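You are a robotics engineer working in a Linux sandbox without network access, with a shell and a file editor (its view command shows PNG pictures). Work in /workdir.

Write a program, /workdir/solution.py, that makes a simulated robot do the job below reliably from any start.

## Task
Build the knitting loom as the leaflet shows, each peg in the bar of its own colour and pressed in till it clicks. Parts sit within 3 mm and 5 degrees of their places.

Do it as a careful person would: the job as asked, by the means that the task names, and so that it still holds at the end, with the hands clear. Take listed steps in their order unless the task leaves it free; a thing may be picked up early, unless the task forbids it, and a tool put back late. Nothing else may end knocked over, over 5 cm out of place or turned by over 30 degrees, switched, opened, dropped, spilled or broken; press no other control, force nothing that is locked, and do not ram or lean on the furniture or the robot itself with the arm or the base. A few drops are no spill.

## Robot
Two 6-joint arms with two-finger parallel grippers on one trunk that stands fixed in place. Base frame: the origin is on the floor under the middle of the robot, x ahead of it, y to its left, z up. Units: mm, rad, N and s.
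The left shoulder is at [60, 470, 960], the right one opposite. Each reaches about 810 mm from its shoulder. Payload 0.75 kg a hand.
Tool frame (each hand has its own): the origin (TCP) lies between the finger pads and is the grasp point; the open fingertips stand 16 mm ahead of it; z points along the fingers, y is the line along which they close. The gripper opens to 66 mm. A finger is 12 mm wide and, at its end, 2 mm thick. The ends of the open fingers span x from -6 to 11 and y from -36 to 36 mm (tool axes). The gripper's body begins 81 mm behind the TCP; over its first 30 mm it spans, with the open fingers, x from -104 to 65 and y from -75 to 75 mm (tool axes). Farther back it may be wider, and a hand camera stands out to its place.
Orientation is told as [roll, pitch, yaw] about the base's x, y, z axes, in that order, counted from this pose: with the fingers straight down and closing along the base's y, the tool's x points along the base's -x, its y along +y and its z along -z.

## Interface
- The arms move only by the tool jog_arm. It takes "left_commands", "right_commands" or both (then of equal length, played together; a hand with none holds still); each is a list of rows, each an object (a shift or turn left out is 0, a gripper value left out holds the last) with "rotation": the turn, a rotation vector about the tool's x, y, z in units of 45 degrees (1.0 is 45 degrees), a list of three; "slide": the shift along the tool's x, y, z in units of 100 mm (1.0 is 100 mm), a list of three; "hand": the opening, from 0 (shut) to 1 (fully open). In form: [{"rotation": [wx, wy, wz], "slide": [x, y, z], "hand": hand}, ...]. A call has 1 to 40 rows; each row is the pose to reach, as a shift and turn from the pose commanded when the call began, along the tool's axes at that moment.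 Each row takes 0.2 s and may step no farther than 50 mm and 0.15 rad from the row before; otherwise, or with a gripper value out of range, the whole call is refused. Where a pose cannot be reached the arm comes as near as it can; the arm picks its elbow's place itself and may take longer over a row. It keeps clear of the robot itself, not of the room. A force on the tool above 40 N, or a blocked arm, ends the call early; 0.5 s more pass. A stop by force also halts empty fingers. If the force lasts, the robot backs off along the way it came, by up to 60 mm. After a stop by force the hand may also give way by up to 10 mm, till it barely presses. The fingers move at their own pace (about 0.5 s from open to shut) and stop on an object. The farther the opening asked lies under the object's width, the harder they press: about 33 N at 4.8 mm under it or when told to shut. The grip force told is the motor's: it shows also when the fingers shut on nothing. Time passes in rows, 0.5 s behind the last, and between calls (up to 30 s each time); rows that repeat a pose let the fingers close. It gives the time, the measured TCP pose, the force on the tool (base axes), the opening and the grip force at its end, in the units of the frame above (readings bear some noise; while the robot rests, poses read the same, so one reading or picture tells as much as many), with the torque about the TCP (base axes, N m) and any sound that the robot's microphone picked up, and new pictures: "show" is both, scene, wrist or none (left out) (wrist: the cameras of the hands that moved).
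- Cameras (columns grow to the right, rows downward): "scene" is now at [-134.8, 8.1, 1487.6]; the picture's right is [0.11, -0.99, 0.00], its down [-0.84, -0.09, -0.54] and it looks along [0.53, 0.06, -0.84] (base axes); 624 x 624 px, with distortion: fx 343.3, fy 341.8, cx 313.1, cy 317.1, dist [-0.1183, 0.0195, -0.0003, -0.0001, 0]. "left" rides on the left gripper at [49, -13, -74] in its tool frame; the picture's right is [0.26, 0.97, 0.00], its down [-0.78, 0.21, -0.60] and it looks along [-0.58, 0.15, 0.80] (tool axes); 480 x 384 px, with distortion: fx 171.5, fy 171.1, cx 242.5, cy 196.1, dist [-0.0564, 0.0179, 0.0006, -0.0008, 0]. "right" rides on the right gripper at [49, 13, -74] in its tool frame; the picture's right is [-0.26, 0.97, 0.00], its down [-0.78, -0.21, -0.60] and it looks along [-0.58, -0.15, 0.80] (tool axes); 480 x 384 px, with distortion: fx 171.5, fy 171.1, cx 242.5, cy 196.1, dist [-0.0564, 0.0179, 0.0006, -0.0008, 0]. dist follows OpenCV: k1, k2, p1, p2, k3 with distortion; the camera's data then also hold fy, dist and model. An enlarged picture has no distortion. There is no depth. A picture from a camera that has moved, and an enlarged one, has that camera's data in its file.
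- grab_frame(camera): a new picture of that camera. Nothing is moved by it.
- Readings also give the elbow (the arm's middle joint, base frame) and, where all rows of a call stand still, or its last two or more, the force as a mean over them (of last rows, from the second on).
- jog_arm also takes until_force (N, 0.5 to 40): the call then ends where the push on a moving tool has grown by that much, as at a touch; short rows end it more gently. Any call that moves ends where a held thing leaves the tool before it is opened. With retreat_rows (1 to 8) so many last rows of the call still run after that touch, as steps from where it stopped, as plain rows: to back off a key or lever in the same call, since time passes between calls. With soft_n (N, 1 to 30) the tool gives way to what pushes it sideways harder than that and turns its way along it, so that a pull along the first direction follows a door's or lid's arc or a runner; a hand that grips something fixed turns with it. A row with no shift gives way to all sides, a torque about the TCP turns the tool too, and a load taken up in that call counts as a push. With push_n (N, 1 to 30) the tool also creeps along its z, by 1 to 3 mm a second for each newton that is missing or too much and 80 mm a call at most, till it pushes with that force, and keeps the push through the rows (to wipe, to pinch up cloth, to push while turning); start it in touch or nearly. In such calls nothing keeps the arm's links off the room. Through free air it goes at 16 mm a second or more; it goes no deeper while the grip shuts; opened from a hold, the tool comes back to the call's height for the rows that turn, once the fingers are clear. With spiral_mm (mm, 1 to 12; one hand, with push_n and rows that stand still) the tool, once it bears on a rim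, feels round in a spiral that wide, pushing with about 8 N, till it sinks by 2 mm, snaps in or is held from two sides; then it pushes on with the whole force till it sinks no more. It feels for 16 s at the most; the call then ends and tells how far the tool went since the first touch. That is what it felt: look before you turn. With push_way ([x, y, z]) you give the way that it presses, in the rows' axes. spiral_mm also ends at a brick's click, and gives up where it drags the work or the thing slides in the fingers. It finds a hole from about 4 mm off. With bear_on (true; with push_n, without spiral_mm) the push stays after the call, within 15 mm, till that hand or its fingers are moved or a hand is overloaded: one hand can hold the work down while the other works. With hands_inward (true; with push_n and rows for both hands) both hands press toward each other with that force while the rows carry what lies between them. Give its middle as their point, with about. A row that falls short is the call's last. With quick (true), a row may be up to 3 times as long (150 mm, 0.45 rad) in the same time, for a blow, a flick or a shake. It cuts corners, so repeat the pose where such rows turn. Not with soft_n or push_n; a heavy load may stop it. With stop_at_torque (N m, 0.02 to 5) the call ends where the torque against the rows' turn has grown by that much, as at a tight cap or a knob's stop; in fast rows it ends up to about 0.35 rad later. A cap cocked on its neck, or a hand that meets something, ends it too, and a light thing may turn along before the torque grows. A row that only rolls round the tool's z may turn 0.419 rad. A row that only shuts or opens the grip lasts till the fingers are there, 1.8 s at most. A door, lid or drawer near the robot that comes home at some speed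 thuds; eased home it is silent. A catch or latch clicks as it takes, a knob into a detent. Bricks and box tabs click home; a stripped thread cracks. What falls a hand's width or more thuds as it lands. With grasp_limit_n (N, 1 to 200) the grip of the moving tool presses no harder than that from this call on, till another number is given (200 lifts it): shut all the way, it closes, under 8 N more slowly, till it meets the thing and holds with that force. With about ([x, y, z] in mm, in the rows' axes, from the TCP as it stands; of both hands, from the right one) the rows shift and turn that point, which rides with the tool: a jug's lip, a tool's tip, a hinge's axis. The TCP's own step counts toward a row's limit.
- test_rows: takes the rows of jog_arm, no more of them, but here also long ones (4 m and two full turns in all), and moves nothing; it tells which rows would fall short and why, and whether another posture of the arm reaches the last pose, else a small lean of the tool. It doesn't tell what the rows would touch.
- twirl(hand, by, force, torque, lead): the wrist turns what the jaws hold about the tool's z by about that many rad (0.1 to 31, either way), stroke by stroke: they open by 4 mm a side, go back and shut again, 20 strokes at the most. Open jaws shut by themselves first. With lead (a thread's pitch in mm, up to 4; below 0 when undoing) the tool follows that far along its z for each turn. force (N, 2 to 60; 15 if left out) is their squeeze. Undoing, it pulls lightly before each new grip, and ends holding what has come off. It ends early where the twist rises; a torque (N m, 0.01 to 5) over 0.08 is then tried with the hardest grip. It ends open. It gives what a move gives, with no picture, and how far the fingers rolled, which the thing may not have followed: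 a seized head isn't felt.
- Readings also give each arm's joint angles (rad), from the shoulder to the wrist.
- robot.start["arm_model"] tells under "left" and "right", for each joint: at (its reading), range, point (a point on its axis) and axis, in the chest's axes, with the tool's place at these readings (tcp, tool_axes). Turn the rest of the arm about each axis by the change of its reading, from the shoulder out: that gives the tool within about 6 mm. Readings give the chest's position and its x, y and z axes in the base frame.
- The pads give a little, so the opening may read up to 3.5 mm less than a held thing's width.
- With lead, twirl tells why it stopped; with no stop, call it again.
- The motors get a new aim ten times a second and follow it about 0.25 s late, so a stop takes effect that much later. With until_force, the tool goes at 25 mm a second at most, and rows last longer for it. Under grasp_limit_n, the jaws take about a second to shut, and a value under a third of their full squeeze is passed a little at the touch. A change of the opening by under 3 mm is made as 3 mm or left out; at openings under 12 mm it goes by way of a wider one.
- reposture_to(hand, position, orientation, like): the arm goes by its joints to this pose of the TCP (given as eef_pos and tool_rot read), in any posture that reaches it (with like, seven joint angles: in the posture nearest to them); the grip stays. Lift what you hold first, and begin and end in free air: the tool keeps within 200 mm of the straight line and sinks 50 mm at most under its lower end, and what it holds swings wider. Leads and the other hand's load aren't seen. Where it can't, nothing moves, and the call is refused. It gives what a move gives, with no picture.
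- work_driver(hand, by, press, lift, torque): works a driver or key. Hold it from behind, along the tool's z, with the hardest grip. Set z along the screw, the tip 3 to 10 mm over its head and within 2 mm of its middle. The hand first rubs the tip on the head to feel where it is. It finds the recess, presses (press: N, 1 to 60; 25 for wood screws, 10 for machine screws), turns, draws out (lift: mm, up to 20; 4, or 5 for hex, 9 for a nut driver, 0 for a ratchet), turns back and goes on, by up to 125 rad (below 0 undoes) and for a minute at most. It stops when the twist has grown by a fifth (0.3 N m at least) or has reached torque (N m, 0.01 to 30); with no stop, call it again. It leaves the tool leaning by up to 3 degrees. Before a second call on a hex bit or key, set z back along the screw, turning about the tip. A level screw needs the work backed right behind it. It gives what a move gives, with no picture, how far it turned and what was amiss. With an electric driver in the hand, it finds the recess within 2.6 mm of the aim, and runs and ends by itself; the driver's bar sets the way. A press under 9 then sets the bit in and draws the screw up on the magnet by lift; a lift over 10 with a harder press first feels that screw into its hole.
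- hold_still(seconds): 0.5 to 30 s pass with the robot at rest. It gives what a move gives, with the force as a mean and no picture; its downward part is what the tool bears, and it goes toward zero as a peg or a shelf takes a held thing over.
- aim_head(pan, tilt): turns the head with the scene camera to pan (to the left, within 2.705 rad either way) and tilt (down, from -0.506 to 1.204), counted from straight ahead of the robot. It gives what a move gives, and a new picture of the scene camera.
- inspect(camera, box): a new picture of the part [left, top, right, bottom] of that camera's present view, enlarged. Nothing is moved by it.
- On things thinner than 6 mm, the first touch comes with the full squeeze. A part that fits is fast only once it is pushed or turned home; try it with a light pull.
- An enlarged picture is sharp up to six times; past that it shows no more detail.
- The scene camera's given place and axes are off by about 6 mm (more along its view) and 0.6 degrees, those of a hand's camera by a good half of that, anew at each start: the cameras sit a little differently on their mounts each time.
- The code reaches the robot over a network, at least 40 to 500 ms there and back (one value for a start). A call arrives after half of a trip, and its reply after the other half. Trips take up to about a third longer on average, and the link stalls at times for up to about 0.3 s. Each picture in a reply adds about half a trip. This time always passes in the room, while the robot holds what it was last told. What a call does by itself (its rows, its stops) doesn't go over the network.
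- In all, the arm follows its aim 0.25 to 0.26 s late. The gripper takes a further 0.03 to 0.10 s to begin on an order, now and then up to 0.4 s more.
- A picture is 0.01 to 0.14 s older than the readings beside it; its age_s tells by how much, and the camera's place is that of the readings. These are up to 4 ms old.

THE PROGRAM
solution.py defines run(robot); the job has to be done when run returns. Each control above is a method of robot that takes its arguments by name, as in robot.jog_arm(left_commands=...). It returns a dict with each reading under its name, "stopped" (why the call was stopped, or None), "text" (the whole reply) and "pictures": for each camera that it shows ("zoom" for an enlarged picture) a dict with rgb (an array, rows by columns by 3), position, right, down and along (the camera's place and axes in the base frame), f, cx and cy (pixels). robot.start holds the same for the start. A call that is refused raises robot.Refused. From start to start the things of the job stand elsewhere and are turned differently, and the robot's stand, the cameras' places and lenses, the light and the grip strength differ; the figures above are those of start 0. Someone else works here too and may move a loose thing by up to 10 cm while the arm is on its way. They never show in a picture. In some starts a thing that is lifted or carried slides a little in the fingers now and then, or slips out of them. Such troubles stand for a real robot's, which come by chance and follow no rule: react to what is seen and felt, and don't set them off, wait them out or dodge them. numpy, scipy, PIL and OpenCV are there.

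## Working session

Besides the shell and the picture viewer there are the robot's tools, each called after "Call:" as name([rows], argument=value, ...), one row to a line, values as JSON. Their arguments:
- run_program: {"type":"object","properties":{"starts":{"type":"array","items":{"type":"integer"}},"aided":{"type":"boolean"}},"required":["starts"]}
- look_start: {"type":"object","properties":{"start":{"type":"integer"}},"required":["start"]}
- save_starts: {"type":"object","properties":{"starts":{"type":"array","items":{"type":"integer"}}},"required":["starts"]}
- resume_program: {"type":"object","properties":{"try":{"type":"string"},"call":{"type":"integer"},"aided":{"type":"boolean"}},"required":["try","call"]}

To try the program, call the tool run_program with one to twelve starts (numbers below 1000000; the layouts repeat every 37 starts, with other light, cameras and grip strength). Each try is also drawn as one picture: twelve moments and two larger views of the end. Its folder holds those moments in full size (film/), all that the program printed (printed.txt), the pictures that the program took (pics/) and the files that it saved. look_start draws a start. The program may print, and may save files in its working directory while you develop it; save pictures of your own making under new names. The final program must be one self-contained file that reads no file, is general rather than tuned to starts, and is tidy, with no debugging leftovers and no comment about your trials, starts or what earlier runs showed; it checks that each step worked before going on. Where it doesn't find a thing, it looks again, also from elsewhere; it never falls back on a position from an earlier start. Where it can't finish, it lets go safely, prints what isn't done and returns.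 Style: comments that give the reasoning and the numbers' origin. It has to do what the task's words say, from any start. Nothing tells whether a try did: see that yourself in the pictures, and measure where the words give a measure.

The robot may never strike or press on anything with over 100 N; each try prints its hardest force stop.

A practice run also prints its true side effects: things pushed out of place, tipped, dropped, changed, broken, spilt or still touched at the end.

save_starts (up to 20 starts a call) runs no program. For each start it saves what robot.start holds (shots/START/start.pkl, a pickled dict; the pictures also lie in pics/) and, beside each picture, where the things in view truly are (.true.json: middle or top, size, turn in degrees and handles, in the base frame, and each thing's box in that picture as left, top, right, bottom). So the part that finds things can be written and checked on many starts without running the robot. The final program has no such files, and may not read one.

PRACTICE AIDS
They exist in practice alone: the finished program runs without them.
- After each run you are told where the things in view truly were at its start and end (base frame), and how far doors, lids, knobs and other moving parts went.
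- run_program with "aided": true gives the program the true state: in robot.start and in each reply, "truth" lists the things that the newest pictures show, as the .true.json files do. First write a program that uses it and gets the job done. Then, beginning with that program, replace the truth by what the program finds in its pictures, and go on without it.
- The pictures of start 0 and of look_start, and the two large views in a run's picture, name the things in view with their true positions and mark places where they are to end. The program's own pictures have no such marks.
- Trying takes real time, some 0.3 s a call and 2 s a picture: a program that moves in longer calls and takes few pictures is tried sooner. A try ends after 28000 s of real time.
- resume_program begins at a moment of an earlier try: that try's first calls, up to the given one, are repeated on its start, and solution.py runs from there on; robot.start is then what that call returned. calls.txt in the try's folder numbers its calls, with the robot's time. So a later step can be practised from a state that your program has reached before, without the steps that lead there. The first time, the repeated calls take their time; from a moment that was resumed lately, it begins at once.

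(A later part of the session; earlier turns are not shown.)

```bash
cd /workdir && cat src/g_build.py
```

```text
# ---------------------------------------------------------------- the job

def around(point, reach, low, high):
    """Corners of a box for an enlarged picture."""
    return point + np.array(list(product((-reach, reach), (-reach, reach), (low, high))))


class Builder:
    def __init__(self, robot):
        self.bench, self.head = Bench(), Head(robot)
        self.hands = self.bench.hands = [Hand(robot, side) for side in ("left", "right")]
        self.troubles = Trouble, robot.Refused
        self.site, self.busy, self.pink_tries = None, None, 0
        self.joined = []                        # the colours of the bars that are in place
        self.placed, self.clicked = {}, set()   # the pegs by their holes; the holes that are done

    def holder(self):
        return next((hand for hand in self.hands if hand.held), None)

    # ------------------------------------------------------------ moving

    def park(self, hand):
        """High and to the side: out of the head camera's view and of the other arm's way."""
        rest = pose(FINGERS_DOWN, (230, np.sign(hand.arm.shoulder[1]) * 330, 1130))
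        if np.linalg.norm(hand.pose[:3, 3] - rest[:3, 3]) > 60:
            hand.travel(shift(max(900 - hand.pose[2, 3], 0) * UP) @ hand.pose, rest)
        if hand.held:
            hand.held.T = hand.pose @ hand.grip

    def get_clear(self, hand):
        """From wherever a step ended. Fingers that have shut on nothing have lost their load."""
        if hand.order == 0:
            hand.set_opening(0)
            if hand.held and hand.opening < 4:
                print(f"The {hand.held.name} has slipped out of the fingers.")
                hand.held = None
            if not hand.held:
                hand.set_opening(min(hand.opening + 12, FULL_OPENING))
        if hand.pose[2, 3] < TABLE + 70:
            hand.rise(45)
        self.park(hand)

    def calibrate(self, hand):
        """The black fingertips show only against something light, so several places are tried."""
        side = np.sign(hand.arm.shoulder[1])
        for x, y, yaw in ((230, 330, 0), (330, 180, -0.5), (400, 120, 0), (330, 150, -1.0)):
            hand.travel(pose(tool_turn(side * yaw, 0), (x, side * y, 1130)), opening=FULL_OPENING)
            if hand.find_fingers():
                return self.park(hand)
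        raise Trouble("cannot see the fingertips")

    def move_over(self, hand, goal, focus, opening=None):
        """To 45 mm above the goal, low but clear of all that stands on the way, and looks."""
        if self.busy not in (hand, None):
            self.park(self.busy)
        self.busy = hand
        if not hand.located:
            hand.travel(shift(120 * UP) @ goal, opening=opening)
            self.bench.locate(hand)
        start, end = hand.pose, shift(45 * UP) @ goal
        hanging = 45 if hand.held in self.bench.pegs else 25
        safe = self.bench.height_over(start[:3, 3], end[:3, 3], 90) + hanging + 12
        hand.travel(*[shift(max(safe - T[2, 3], 0) * UP) @ T for T in (start, end)], opening=opening)
        hand.come_down_to(end)
        self.bench.observe(hand, focus)
        hand.learn_lag(1.0)

    def miss(self, hand, goal):
        """(sideways, height, angle) by which the hand, or what it holds, is off its goal."""
        points = [PAD]
        if hand.held:
            points = apply(hand.grip, [(0, 0, 0)] if hand.held in self.bench.pegs else NOTCHES)
        off = apply(hand.pose, points) - apply(goal, points)
        return (np.hypot(*off.T[:2]).max(), off[:, 2].max(),
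                np.linalg.norm(difference(hand.pose, goal)[3:]))

    def settle(self, hand, goal, height, tolerance, look):
        """Comes down to a height over goal() and looks, till the hand stands plumb over it."""
        for attempt in range(10):
            hand.come_down_to(shift(height * UP) @ goal())
            look()
            hand.learn_lag(0.5)
            sideways, above, angle = self.miss(hand, goal())
            allowed = tolerance * (1 + 0.12 * attempt)
            if sideways < allowed and abs(above - height) < 2 + allowed and angle < 0.03 + allowed / 100:
                return above
        raise Trouble("the hand does not settle")

    def still_there(self, part, before):
        """A grasp that was chosen for another place is void."""
        change = difference(part.T, before)
        if np.linalg.norm(change[:3]) > 12 or abs(change[5]) > 0.2 and part not in self.bench.pegs:
            raise Trouble(f"the {part.name} has been moved")

    def take(self, hand, part, least, most):
        hand.set_opening(0)
        if not least < hand.opening < most:
            raise Trouble(f"no grip on the {part.name}")
        hand.held, hand.grip, part.host = part, inverse(hand.pose) @ part.T, None

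    def let_go(self, hand, opening, T, host=None):
        hand.held.T, hand.held.host, hand.held = T, host, None
        hand.set_opening(opening)

    # ------------------------------------------------------------ looking round

    def survey(self):
        """With the arms out of the way, the head camera finds where everything is, and so
        how far the job has come."""
        bench, head = self.bench, self.head
        for hand in self.hands:
            self.get_clear(hand)
        if not self.placed:
            for bar in bench.bars.values():
                bar.host = None         # till a peg pins them, each may have moved by itself
        for pan in (0.1, -0.1, 0.3):
            head.aim(pan)
            view = head.look([(x, y, TABLE) for x in (230, 720) for y in (-170, 330)])
            if (bench.table is not None or bench.discover(view)) and bench.review(head, view):
                break
        else:
            raise Trouble("cannot find all the parts")
        if bench.table is None:
            bench.map_table(view)
        if self.site is None or bench.rack.distance(apply(self.site, LOOM_FOOTPRINT)).min() < 8:
            self.site = choose_site(bench)
        if self.joined:
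            bench.match(head, head.look(around(self.frame()[:3, 3], 70, 0, 50)), [], CLOSE_LOOK)
        if not self.placed:
            self.check_bars()
        self.check_pegs()

    def check_bars(self):
        """The notches of a cross bar find pink up to 2.2 mm off its place. Less is asked at
        its first tries and after a trouble; two cross bars in their notches prove it right."""
        crossed = [colour for colour in (YELLOW, PURPLE) if self.off_place(colour) < 2.2]
        allowed = 1.3 if self.bench.doubt else 2.2 if crossed else min(0.9 + 0.3 * self.pink_tries, 2.2)
        self.joined = [TEAL] if crossed or self.off_place(TEAL) < 8 else []
        if self.joined and (self.off_place(PINK) < allowed or len(crossed) == 2):
            self.joined += [PINK] + crossed
        for colour in self.joined[1:]:
            self.bench.bars[colour].host = self.bench.bars[TEAL]

    def check_pegs(self):
        """A peg that has not clicked stands 4 mm higher than one that is home."""
        for hole, peg in self.placed.items():
            proud = peg.T[2, 3] - self.seat(hole)[2]
            if shows(peg) and proud < 1.5:
                self.clicked.add(hole)
            elif shows(peg) and proud > 3.0:
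                self.clicked.discard(hole)

    # ------------------------------------------------------------ the bars

    def frame(self):
        """The loom's pose: teal sets it, whichever way round that bar lies."""
        teal = self.bench.bars[TEAL].T
        return (teal if teal[:3, 0] @ self.site[:3, 0] > 0 else teal @ HALF_TURN) @ inverse(PLACES[TEAL])

    def place_of(self, colour):
        """The cross bars go where the notches really are."""
        place = (self.site if colour == TEAL else self.frame()) @ PLACES[colour]
        if colour in (TEAL, PINK):
            return place
        ends = [min(apply(self.bench.bars[under].T, NOTCHES),
                    key=lambda notch: np.linalg.norm(notch - place[:3, 3])) for under in (PINK, TEAL)]
        return flat(*np.mean(ends, 0)[:2], heading(ends[1] - ends[0]))

    def off_place(self, colour):
        """Lengthwise counts half: that only skews the square, within the notches' play."""
        here = apply(inverse(self.place_of(colour)) @ self.bench.bars[colour].T, NOTCHES)
        return min(np.linalg.norm((ends - NOTCHES) * (0.5, 1, 1), axis=1).max()
                   for ends in (here, here[::-1]))

    def pick_bar(self, bar, place):
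        """Gives the hand, and whether its grip is square enough for laying the bar exactly."""
        hand, grasp, square = choose_bar_grasp(self.bench, bar, place)
        planned = bar.T

        def look():
            self.bench.observe(hand, [bar], look=CLOSE_LOOK)
            self.still_there(bar, planned)
        self.move_over(hand, bar.T @ grasp, [bar], BAR_OPENING if square else FULL_OPENING)
        self.still_there(bar, planned)
        hand.lower(self.settle(hand, lambda: bar.T @ grasp, 22, 2.0, look))
        look()
        self.take(hand, bar, 15, 34)
        hand.rise(35)
        # The pads centre the bar and turn it square to themselves, or part of the way.
        across = hand.grip[:3, 1] * np.sign(hand.grip[1, 1])
        askew = unit(np.cross(across, (0, 1, 0))) * np.arccos(min(across[1], 1))
        grips = [about_pads(turn(askew * share)) @ hand.grip for share in (1, 0.7, 0.4, 0)]
        self.bench.seek_held(hand, hand.look(), grips)
        return hand, square

    def lay_bar(self, hand, place, guides):
        """Lays the held bar at place(), which is reckoned from the guides."""
        bar, crossing = hand.held, len(guides) > 1
        flip = bar_landing(self.bench, hand, bar, inverse(hand.grip), place())[1]
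        goal = lambda: place() @ flip @ inverse(hand.grip)
        # The fingers hide all but the guide that lies under the camera.
        eye = (goal() @ hand.camera)[:3, 3]
        focus = sorted(guides, key=lambda guide: np.linalg.norm(guide.middle - eye))[:1]

        def look():
            points = np.vstack([apply(part.T, FOOTPRINT) for part in [bar] + focus])
            self.bench.observe(hand, focus, points[apply(inverse(hand.pose), points)[:, 0] > 0])
        # The way down, as (height, miss allowed). Crossing bars may clash at their corners
        # below 18 mm; at 9 the notches engage, and their chamfers take up 1.5 mm. The last
        # stage stops short of the table, as a blocked arm pushes outward.
        stages = ((12.5, 1.0), (5, 2.5), (0.3, 3.0)) if crossing else ((0.8, 0.9 if guides else 4.0),)
        self.move_over(hand, goal(), focus)
        blocked = 0
        for attempt in range(6):
            above = self.settle(hand, goal, 22 if crossing else 6, 0.8 if guides else 2.5, look)
            for stage, (height, allowed) in enumerate(stages):
                hand.lower(above - height, (goal() - hand.pose)[:2, 3] * (stage == 0))
                look()
                sideways, above, _ = self.miss(hand, goal())
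                if above > height + 2.5 or sideways > allowed * (1 + 0.12 * attempt):
                    break
            else:
                self.let_go(hand, BAR_OPENING, flat(*bar.T[:2, 3], heading(bar.T[:3, 0])))
                return hand.rise(40)
            hand.rise(20 if crossing else 6)
            blocked += stage > 0
            if blocked > 1:
                break
        raise Trouble(f"the {bar.name} does not go into its place")

    def add_bar(self, colour):
        """One move towards having this bar in its place."""
        bars, hand, square = self.bench.bars, self.holder(), True
        bar, footprint = bars[colour], apply(self.place_of(colour), FOOTPRINT)
        in_the_way = [other for other in bars.values() if other is not bar
                      and other.colour not in self.joined and other.distance(footprint).min() < 12]
        if not hand:
            hand, square = (self.pick_bar(in_the_way[-1], None) if in_the_way
                            else self.pick_bar(bar, self.place_of(colour)))
        if hand.held is bar and square and not in_the_way:
            self.pink_tries += colour == PINK
            self.lay_bar(hand, lambda: self.place_of(colour), [bars[guide] for guide in self.joined[:2]])
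        else:
            aside = choose_aside(self.bench, hand, self.site)
            self.lay_bar(hand, lambda: aside, [])

    # ------------------------------------------------------------ the pegs

    def seat(self, hole):
        """Where the tip of a peg is when it is home in this hole."""
        tips = apply(self.bench.bars[hole[1]].T, [(x, 0, BAR_HEIGHT - PIN) for x in HOLES])
        return tips[np.linalg.norm(tips - apply(self.frame(), (*hole[2:], 0)), axis=1).argmin()]

    def grip_peg(self, pegs, hole):
        """Takes hold of the handiest of these standing pegs; gives the hand."""
        hand, peg, (yaw, tilt) = choose_peg(self.bench, pegs, self.seat(hole), self.busy)
        goal = lambda: peg_grasp(peg.T[:3, 3], yaw, tilt)
        planned = peg.T

        def look():
            self.bench.observe(hand, [peg], around(peg.T[:3, 3], 30, 14, 55))
            self.still_there(peg, planned)
        self.move_over(hand, goal(), [peg.root], PEG_OPENING)
        self.still_there(peg, planned)
        hand.lower(self.settle(hand, goal, 26, 1.2, look))
        look()
        self.take(hand, peg, 6, 13)
        # The pads turn the peg square to themselves and centre it.
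        axis = hand.grip[:3, 2]
        hand.grip = about_pads(turn(np.cross(axis, axis * (1, 0, 1)))) @ hand.grip
        hand.grip[1, 3] = 0
        return hand

    def pick_peg(self, hole):
        hand = self.grip_peg([peg for peg in self.bench.pegs
                              if peg.colour == hole[0] and peg.host is self.bench.rack], hole)
        hand.rise(50)
        self.bench.observe(hand, [], around(apply(hand.pose @ hand.grip, (0, 0, 0)), 15, 0, 50))
        return hand

    def set_peg(self, hand, hole):
        peg, loom = hand.held, self.bench.bars[TEAL]

        def tool_at(yaw):
            """The tool when the peg, as it now sits in the fingers, stands in its hole."""
            axis = hand.grip[:3, 2]
            R = tool_turn(yaw, np.arctan2(-axis[0], -axis[2]))
            R = turn(np.cross(R @ axis, UP)) @ R
            return pose(R, self.seat(hole) - R @ hand.grip[:3, 3])
        yaw = choose_yaw(self.bench, hand, tool_at, self.seat(hole), peg, FINGERS_AT_HOLE)[1]
        goal = lambda: tool_at(yaw)
        close = lambda: around(self.seat(hole), 28, 5, 50)
        look = lambda: self.bench.observe(hand, [loom], close())
        self.move_over(hand, shift(PIN * UP) @ goal(), [loom])
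        self.settle(hand, goal, PIN + 18, 4.0, look)
        for _ in range(5):
            above = self.settle(hand, goal, PIN + 5, 0.7, look)
            home = shift(-above * UP) @ hand.command
            heard = hand.lower(above - 5)
            self.bench.match(hand, hand.look(close()), [loom], CLOSE_LOOK)
            if self.miss(hand, goal())[1] < PIN - 2:
                return self.press_peg(hand, hole, home, heard)
            hand.rise(15)
        raise Trouble(f"the {peg.name} does not find its hole")

    def press_peg(self, hand, hole, home, heard=""):
        """The pin resists over its last 4 mm and clicks at 12 to 15 N."""
        peg = hand.held
        for force in (16, 23, 30):
            if "snap" not in heard:
                heard += hand.press(home, force, self.seat(hole))
        self.placed[hole] = peg
        if "snap" in heard:
            self.clicked.add(hole)
        hand.send([home] * 3, speed=10.0, may_stop=True)
        self.let_go(hand, PEG_RELEASE, shift(self.seat(hole)), self.bench.bars[hole[1]])
        hand.rise(45)
        if hole not in self.clicked:
            raise Trouble(f"the {peg.name} did not click")

    def add_peg(self, holes):
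        """The far holes first, so that no peg stands between the camera and a hole."""
        hand = self.holder()
        holes = [hole for hole in holes if not hand or hole[0] == hand.held.colour] or holes
        hole = max(holes, key=lambda hole: np.linalg.norm(self.seat(hole) - self.hands[1].arm.shoulder))
        if hole in self.placed:
            hand = self.grip_peg([self.placed[hole]], hole)
            self.press_peg(hand, hole, shift(-4 * UP) @ hand.command)
        else:
            self.set_peg(hand or self.pick_peg(hole), hole)

    # ------------------------------------------------------------ step by step

    def bars_left(self):
        return [colour for colour in PLACES if colour not in self.joined]

    def holes_left(self, panels=PEG_PANELS):
        return [hole for panel in panels for hole in panel if hole not in self.clicked]

    def step(self):
        """Does the next thing that the leaflet asks for. True if the head is to check it:
        a peg is heard to click, but a bar is not, and the finished loom gets a last look."""
        if self.bars_left():
            self.add_bar(self.bars_left()[0])
            return True
        self.add_peg(next(filter(None, (self.holes_left([panel]) for panel in PEG_PANELS))))
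        return not self.holes_left()

    def work(self, check=True):
        """Sixteen steps build the loom; the rest are for clearing the site and for troubles.
        Eight troubles in a row mean that trying again is of no use."""
        in_a_row = 0
        for _ in range(50):
            try:
                for hand in self.hands:
                    if not hand.calibrated:
                        self.calibrate(hand)
                if check:
                    self.survey()
                    if not self.bars_left() and not self.holes_left():
                        return True
                check, self.bench.doubt, in_a_row = self.step(), 0.0, 0
            except self.troubles as trouble:
                print(f"Looking again: {trouble}.")
                check, self.bench.doubt, in_a_row = True, 2.0, in_a_row + 1
                for hand in self.hands:
                    hand.located = False
                if in_a_row == 8:
                    break
        return False

    def give_up(self):
        """Sets down what is still held on a free spot, clears the hands and tells what is left."""
        for hand in self.hands:
            try:
                self.get_clear(hand)
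                if hand.held:
                    spot = choose_aside(self.bench, hand, self.site)
                    goal = spot @ bar_landing(self.bench, hand, hand.held, inverse(hand.grip), spot)[1]
                    hand.travel(shift(100 * UP) @ goal @ inverse(hand.grip))
                    hand.come_down_to(goal @ inverse(hand.grip))
                    self.let_go(hand, BAR_OPENING, goal)
                    self.get_clear(hand)
            except self.troubles as trouble:
                print(f"The {hand.side} hand is not clear: {trouble}.")
        print("Not done:", ", ".join([f"the {NAMES[colour]} bar" for colour in self.bars_left()]
                                     + [f"a {NAMES[hole[0]]} peg" for hole in self.holes_left()])
              or "the last check")


def run(robot):
    builder = Builder(robot)
    if builder.work():
        print("The loom is built: four bars joined and twelve pegs clicked in.")
    else:
        builder.give_up()
```

```bash
cd /workdir && cat dbg.py hooks.py ed.py sl.sh summ.sh cross.py replay.py resume.sh; ls runs | tail -15
```

```text
import json,glob,os,pickle,time
np.set_printoptions(suppress=True,precision=2,linewidth=170)
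def overlay(view,parts,screens=(),sc=1.5,text=''):
    im=cv2.resize(np.clip(view.image,0,255).astype(np.uint8)[:,:,::-1],None,fx=sc,fy=sc,interpolation=cv2.INTER_CUBIC).copy()
    index,local,pixel,normal,found=find_edges(view,parts,screens,2)
    if len(index):
        T=np.array([p.T for p in parts])[index]; uv=view.project(np.einsum('nij,nj->ni',T[:,:3,:3],local)+T[:,:3,3]); r=dot(uv-pixel,normal)
        for p,e,f in zip(uv,r,found):
            x,y=np.round((p+.5)*sc-.5).astype(int); im[y:y+1+(sc>1.2),x:x+1+(sc>1.2)]=(255,0,0) if f and abs(e)<1 else (0,0,255)
    cv2.putText(im,text,(3,14),0,.45,(0,0,0),3); cv2.putText(im,text,(3,14),0,.45,(255,255,255),1)
    return im
def loadpic(f):
    d=json.load(open(f[:-4]+'.json')); d['rgb']=cv2.imread(f)[:,:,::-1].copy(); return d
def L(*a): print(*a,file=open('log.txt','a'))
S6=np.repeat([1,180/np.pi],3)
class Spy:
    def __init__(s,robot): s._r=robot; s.start=robot.start; s.Refused=robot.Refused; s.n=0; s.seen=set(); s.clock=0; s.truth=None
    def __getattr__(s,name):
        def call(**k):
            s.n+=1; r=getattr(s._r,name)(**k); s.clock=r.get('clock',s.clock); s.truth=r.get('truth',s.truth)
            for l in r['text'].split('\n'):
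                if l and not l.startswith(('left','right','chest','clock','head pan','stops so','taken')) and 'it has an f' not in l:
                    key=(name,l[:14])
                    if name in('inspect','grab_frame','aim_head') and key in s.seen: continue
                    s.seen.add(key); L('   TEXT',s.n,name,l[:230])
            new=set(r)-s.seen; s.seen|=new
            new=[k for k in new if not k.startswith(('left','right','taken')) and 'it has an f' not in k]
            if new and s.n>1: L('   KEYS',{k:str(r[k])[:80] for k in new})
            return r
        return call

N=[0]; SPY=[None]; _match=Bench.match
def match(self,eye,view,focus,look):
    P=self.parts; pre=dict(parts=[(p.name,p.colour,p.T,P.index(p.host) if p.host else -1) for p in P],focus=[P.index(p) for p in focus],look=look,held=[P.index(h.held) if h.held else -1 for h in self.hands],T=view.T,side=getattr(eye,'side',None),
        eye={k:copy(getattr(eye,k)) for k in('reading','error','camera','opening','grip') if hasattr(eye,k)})
    [setattr(p,'tally',0*p.tally) for p in self.parts]; ok=_match(self,eye,view,focus,look); N[0]+=1
    parts=self.standing()+([eye.held] if eye.held else []); tag={FIRST_LOOK:'FIRST',AFTER_TRAVEL:'wide',CLOSE_LOOK:'close'}.get(look,'other')
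    odd=[p for p in self.standing() if p not in self.pegs and seen(p)>=60 and support(p)<.4 and p not in focus]
    f=lambda ps:' '.join('%s %d:%.2f'%(p.name.replace(' ','')[:7]+p.name[-3:-2],seen(*self.group(p)),support(*self.group(p))) for p in ps)
    L(f' v{N[0]:03d} c{SPY[0].n}',getattr(eye,'side','head')[0],tag,'z' if view.focal[0]>200 else 'w','OK' if ok else 'NO',(eye.error*S6).round(1),f(focus if hasattr(eye,'side') else [p for p in parts if not p.host]),('ODD '+f(odd)) if odd and ok else '',
      ('grip %s %s'%(eye.grip[:3,3].round(1),(eye.grip[:3,2]*57.3).round(0))) if eye.held else '')
    cv2.imwrite(f'v{N[0]:03d}.jpg',overlay(view,parts,[eye.fingers()] if hasattr(eye,'side') else [],1.5 if hasattr(eye,'side') else 1,f'{N[0]} {tag} {ok}'),[1,80])
    pickle.dump(dict(pre=pre,ok=ok,call=SPY[0].n,T=view.T,gain=eye.gain,parts=[(p.name,p.colour,p.T,p in focus,p is eye.held) for p in parts],pose=eye.pose,opening=getattr(eye,'opening',0)),open('states.pkl','ab'))
    return ok
Bench.match=match
def logged(cls,name,show=lambda a,r:''):
    fn=getattr(cls,name) if cls else globals()[name]
    def w(*a,**k):
        if cls is Builder and name not in('miss','check_bars','check_pegs','press_peg'): L(f'{name} c{SPY[0].n} t{SPY[0].clock:.0f}',*[x.name if isinstance(x,Part) else x.side if isinstance(x,Hand) else x for x in a[1:] if isinstance(x,(Part,Hand,tuple))])
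        t=time.time(); r=fn(*a,**k); s=show(a,r)
        if s: L('     ',name,s,'(%.1fs)'%(time.time()-t) if time.time()-t>.3 else '')
        return r
    if cls: setattr(cls,name,w)
    else: globals()[name]=w
P3=lambda T:'%.1f %.1f %.1f'%(T[0,3],T[1,3],np.degrees(heading(T[:3,0])))
for n in('survey','pick_bar','lay_bar','pick_peg','set_peg','press_peg','rescue_peg','give_up'):
    if hasattr(Builder,n): logged(Builder,n)
logged(Builder,'miss',lambda a,r:'%.2f h%.1f a%.1f'%(r[0],r[1],r[2]*57.3)+' F%s w%.1f lag%s'%(a[1].force.round(0),a[1].opening,a[1].lag[:3].round(1)))
logged(Bench,'seek',lambda a,r:f'{a[2].name} {r} {P3(a[2].T)} {seen(a[2]):.0f}:{support(a[2]):.2f}')
logged(Bench,'seek_held',lambda a,r:f'{seen(a[1].held):.0f}:{support(a[1].held):.2f} {a[1].grip[:3,3]} x{a[1].grip[:3,0]*57.3} z{a[1].grip[:3,2]*57.3} w{a[1].opening}')
logged(Hand,'find_fingers',lambda a,r:f'{r} {(a[0].camera-a[0].told_camera)[:3,3]} gain {a[0].gain}')
logged(Bench,'locate',lambda a,r:str((a[1].error*S6).round(1)))
logged(Builder,'check_bars',lambda a,r:f'{a[0].joined} '+' '.join('%.2f'%a[0].off_place(c) for c in PLACES))
logged(Builder,'check_pegs',lambda a,r:' '.join('%.1f/%.2f'%(p.T[2,3]-a[0].seat(h)[2],support(p)) for h,p in a[0].placed.items()))
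_print=print
def print(*a,**k):
    if 'file' not in k: L('PRINT',*a)
    _print(*a,**k)
logged(Hand,'press',lambda a,r:f'{a[2]} {r} F{a[0].force}')
logged(None,'choose_site',lambda a,r:P3(r)); logged(None,'choose_aside',lambda a,r:P3(r))
logged(None,'choose_bar_grasp',lambda a,r:f'{r[0].side} {r[1][:3,3]} z{r[1][:3,2]} y{r[1][:3,1]} {r[2]} strain {r[0].strain(a[1].T@r[1]):.1f}')
logged(None,'choose_peg',lambda a,r:f'{r[0].side} {r[1].T[:2,3]} yaw {r[2][0]:.2f} off {r[2][0]-heading(r[1].T[:3,3]-r[0].arm.shoulder):.2f} tilt {r[2][1]}')
import io,base64,zlib
class Pk(pickle.Pickler):
    def persistent_id(s,o):
        if isinstance(o,Spy): return 'spy'
        if isinstance(o,type) and o.__name__ in globals() and globals()[o.__name__] is o and o.__module__==Builder.__module__: return o.__name__
        if isinstance(o,np.ndarray) and o.size>150000: return 'big'
class Upk(pickle.Unpickler):
    def persistent_load(s,k): return SPY[0] if k=='spy' else None if k=='big' else globals()[k]
_step=Builder.step
def step(self):
    f=io.BytesIO(); Pk(f,2).dump(self); os.makedirs('st',exist_ok=True); open('st/%d.z'%SPY[0].n,'wb').write(zlib.compress(f.getvalue())); return _step(self)
Builder.step=step
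_run=run
def run(robot):
    import traceback
    SPY[0]=Spy(robot); t=time.time()
    try:
        if 'RESUME' in globals():
            SPY[0].n=RESUME[0]; b=Upk(io.BytesIO(zlib.decompress(base64.b64decode(RESUME[1])))).load(); b.work(RESUME[2:]==(1,)) or b.give_up()
        else: _run(SPY[0])
    except Exception: L(traceback.format_exc()); print(traceback.format_exc().strip().split('\n')[-1][-120:])
    L('END calls',SPY[0].n,'clock',SPY[0].clock,'real %.0f'%(time.time()-t))
def sub(f,a,b):
    f='/workdir/'+(f if '.' in f else __import__('glob').glob('/workdir/src/'+f+'_*.py')[0][9:])
    s=open(f).read(); assert s.count(a)==1,(f,s.count(a),a); open(f,'w').write(s.replace(a,b))
def between(f,a,z,b):
    "replace from the start of a up to (not including) z"
    f='/workdir/'+(f if '.' in f else __import__('glob').glob('/workdir/src/'+f+'_*.py')[0][9:])
    s=open(f).read(); assert s.count(a)==1,(f,s.count(a),a); i=s.index(a); j=s.index(z,i+1) if z else len(s); open(f,'w').write(s[:i]+b+s[j:])
# short log: sl.sh run [from-regex]
cut -c1-${W:-170} /workdir/runs/$1*/log.txt | sed -n "/${2:-.}/,\$p" | grep -v '^  File\|^    [a-z~ ]*[(~^]'
# one line per start: bar moves and counts
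for d in /workdir/runs/$1*; do echo "${d##*_}: $(grep -o '^pick_bar c[0-9]* t[0-9]* [a-z]*\|PRINT Looking\|choose_aside\|choose_bar_grasp r\|False strain' $d/log.txt | sed 's/pick_bar c[0-9]* t[0-9]* //; s/PRINT Looking/!/; s/choose_aside/>/; s/choose_bar_grasp r/(R)/; s/False strain/~/' | tr '\n' ' ' | sed 's/ >/>/g; s/ (R/(R/g; s/ ~/~/g') | pink $(grep 'check_bars \[1[],]' $d/log.txt | awk '{v=$(NF-2); if (v<8 && (v-p>.15||p-v>.15)) printf "%.1f ", v; p=v}')| NO $(grep -c '^ v.* NO ' $d/log.txt) $(tail -1 $d/log.txt)"; done
exec(open('/workdir/replay.py').read())
for d in sorted(sum([glob.glob('/workdir/runs/'+a+'*') for a in sys.argv[1:]],[])):
    S=load(d); rows=[]
    for i,s in enumerate(S):
        D={n:T for n,c,T,f,h in s['parts']}; h=[n for n,c,T,f,held in s['parts'] if held]; fo=[n for n,c,T,f,held in s['parts'] if f and not held]
        if not h or h[0][:4] not in('yell','purp') or 'bar' not in h[0] or not fo: rows.append(None); continue
        T=D[h[0]]; near=fo[0]; far='teal bar' if near=='pink bar' else 'pink bar'; o=[]
        for n in(near,far):
            N=apply(D[n],NOTCHES); H=apply(T,NOTCHES); k=np.linalg.norm(N[:,None]-H[None],axis=2); a,b=np.unravel_index(k.argmin(),k.shape)
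            out=unit((H[b]-H[1-b])*(1,1,0)); e=H[b]-N[a]; o.append((e@out,e@np.cross(UP,out),e[2]))
        rows.append((i+1,s['pre']['side'][0],h[0][:3],np.array(o),s['ok']))
    for a,b,c in zip(rows,rows[1:],rows[2:]+[None]):
        if a and b and 10<a[3][0,2]<15.5 and b[3][0,2]<a[3][0,2]-.5:
            print(d[-7:],a[0],a[1],a[2],'near al %5.2f ac %5.2f far al %5.2f ac %5.2f h %4.1f %4.1f'%(*a[3][0,:2],*a[3][1,:2],*a[3][:,2]),'-> al %5.2f h %4.1f %4.1f'%(b[3][0,0],*b[3][:,2]),'-> %s'%('%4.1f %4.1f'%tuple(c[3][:,2]) if c and c[4] else 'NO' if c else ''))
import sys,pickle,glob
exec(open('/workdir/prog.py').read()); exec(open('/workdir/dbg.py').read())
SH={c:bar_shape(c) for c in NAMES}; RK=rack_shape(); PG=PegShape()
def load(run):
    d=glob.glob('/workdir/runs/'+run+'*')[0] if not run.startswith('/') else run; S=[]; f=open(d+'/states.pkl','rb')
    while True:
        try: S.append(pickle.load(f))
        except EOFError: break
    calls=[int(l.split()[0]) for l in open(d+'/calls.txt') if l.split()[0].isdigit() and l.split()[3] in('grab_frame','inspect','aim_head')]
    pics=[p for p in sorted(glob.glob(d+'/pics/*.png'),key=lambda p:int(os.path.basename(p).split('_')[0])) if '/000_' not in p]
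    m=dict(zip(calls[-len(pics):],pics))
    for s in S: s['pic']=m.get(s['call'])
    return S
def after(s):
    v=View(loadpic(s['pic']),s['gain']); v.T=s['T']; parts=[]
    for n,c,T,fo,held in s['parts']:
        p=Part(PG if 'peg' in n else SH[c] if 'bar' in n else RK,T); p.colour=c; p.focus,p.isheld=fo,held; parts.append(p)
    return v,parts,[Part(FingerShape(s['opening']),s['pose'])] if s['opening'] else []
PAL=np.array([(128,128,128),(160,160,0),(200,120,255),(0,230,230),(200,0,130),(60,110,170),(0,0,0),(255,255,255)],np.uint8)
def lab(v,sc=1.5): return cv2.resize(PAL[v.labels],None,fx=sc,fy=sc,interpolation=cv2.INTER_NEAREST)
def before(s):
    q=s['pre']; b=Bench(); P=[]
    for n,c,T,h in q['parts']:
        p=Part(PG if 'peg' in n else SH[c] if 'bar' in n else RK,T); p.colour=c; P.append(p)
        if 'peg' in n: b.pegs.append(p)
        elif 'bar' in n: b.bars[c]=p
        else: b.rack=p
    for p,(n,c,T,h) in zip(P,q['parts']): p.host=P[h] if h>=0 else None
    for side,h in zip(('left','right'),q['held']):
        hand=Hand.__new__(Hand); hand.side=side; hand.held=P[h] if h>=0 else None; b.hands.append(hand)
    eye=b.hands[q['side']=='right'] if q['side'] else Head(None)
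    eye.__dict__.update({k:(x.copy() if hasattr(x,'copy') else x) for k,x in q['eye'].items()})
    v=View(loadpic(s['pic']),s['gain']); v.T=q['T']
    return b,eye,v,[P[i] for i in q['focus']],q['look']
# resume.sh RUN CALL : builds solution.py that goes on from the state saved at that call
cd /workdir; f=$(ls runs/$1*/st/$2.z); echo "RESUME=($2,'$(base64 -w0 $f)')" > /tmp/res.py; sh build.sh dbg.py hooks.py /tmp/res.py
031_start2
032_start12
032_start2
033_start0
033_start10
033_start11
033_start12
033_start14
033_start17
033_start19
033_start38
033_start40
033_start44
033_start5
033_start53
```

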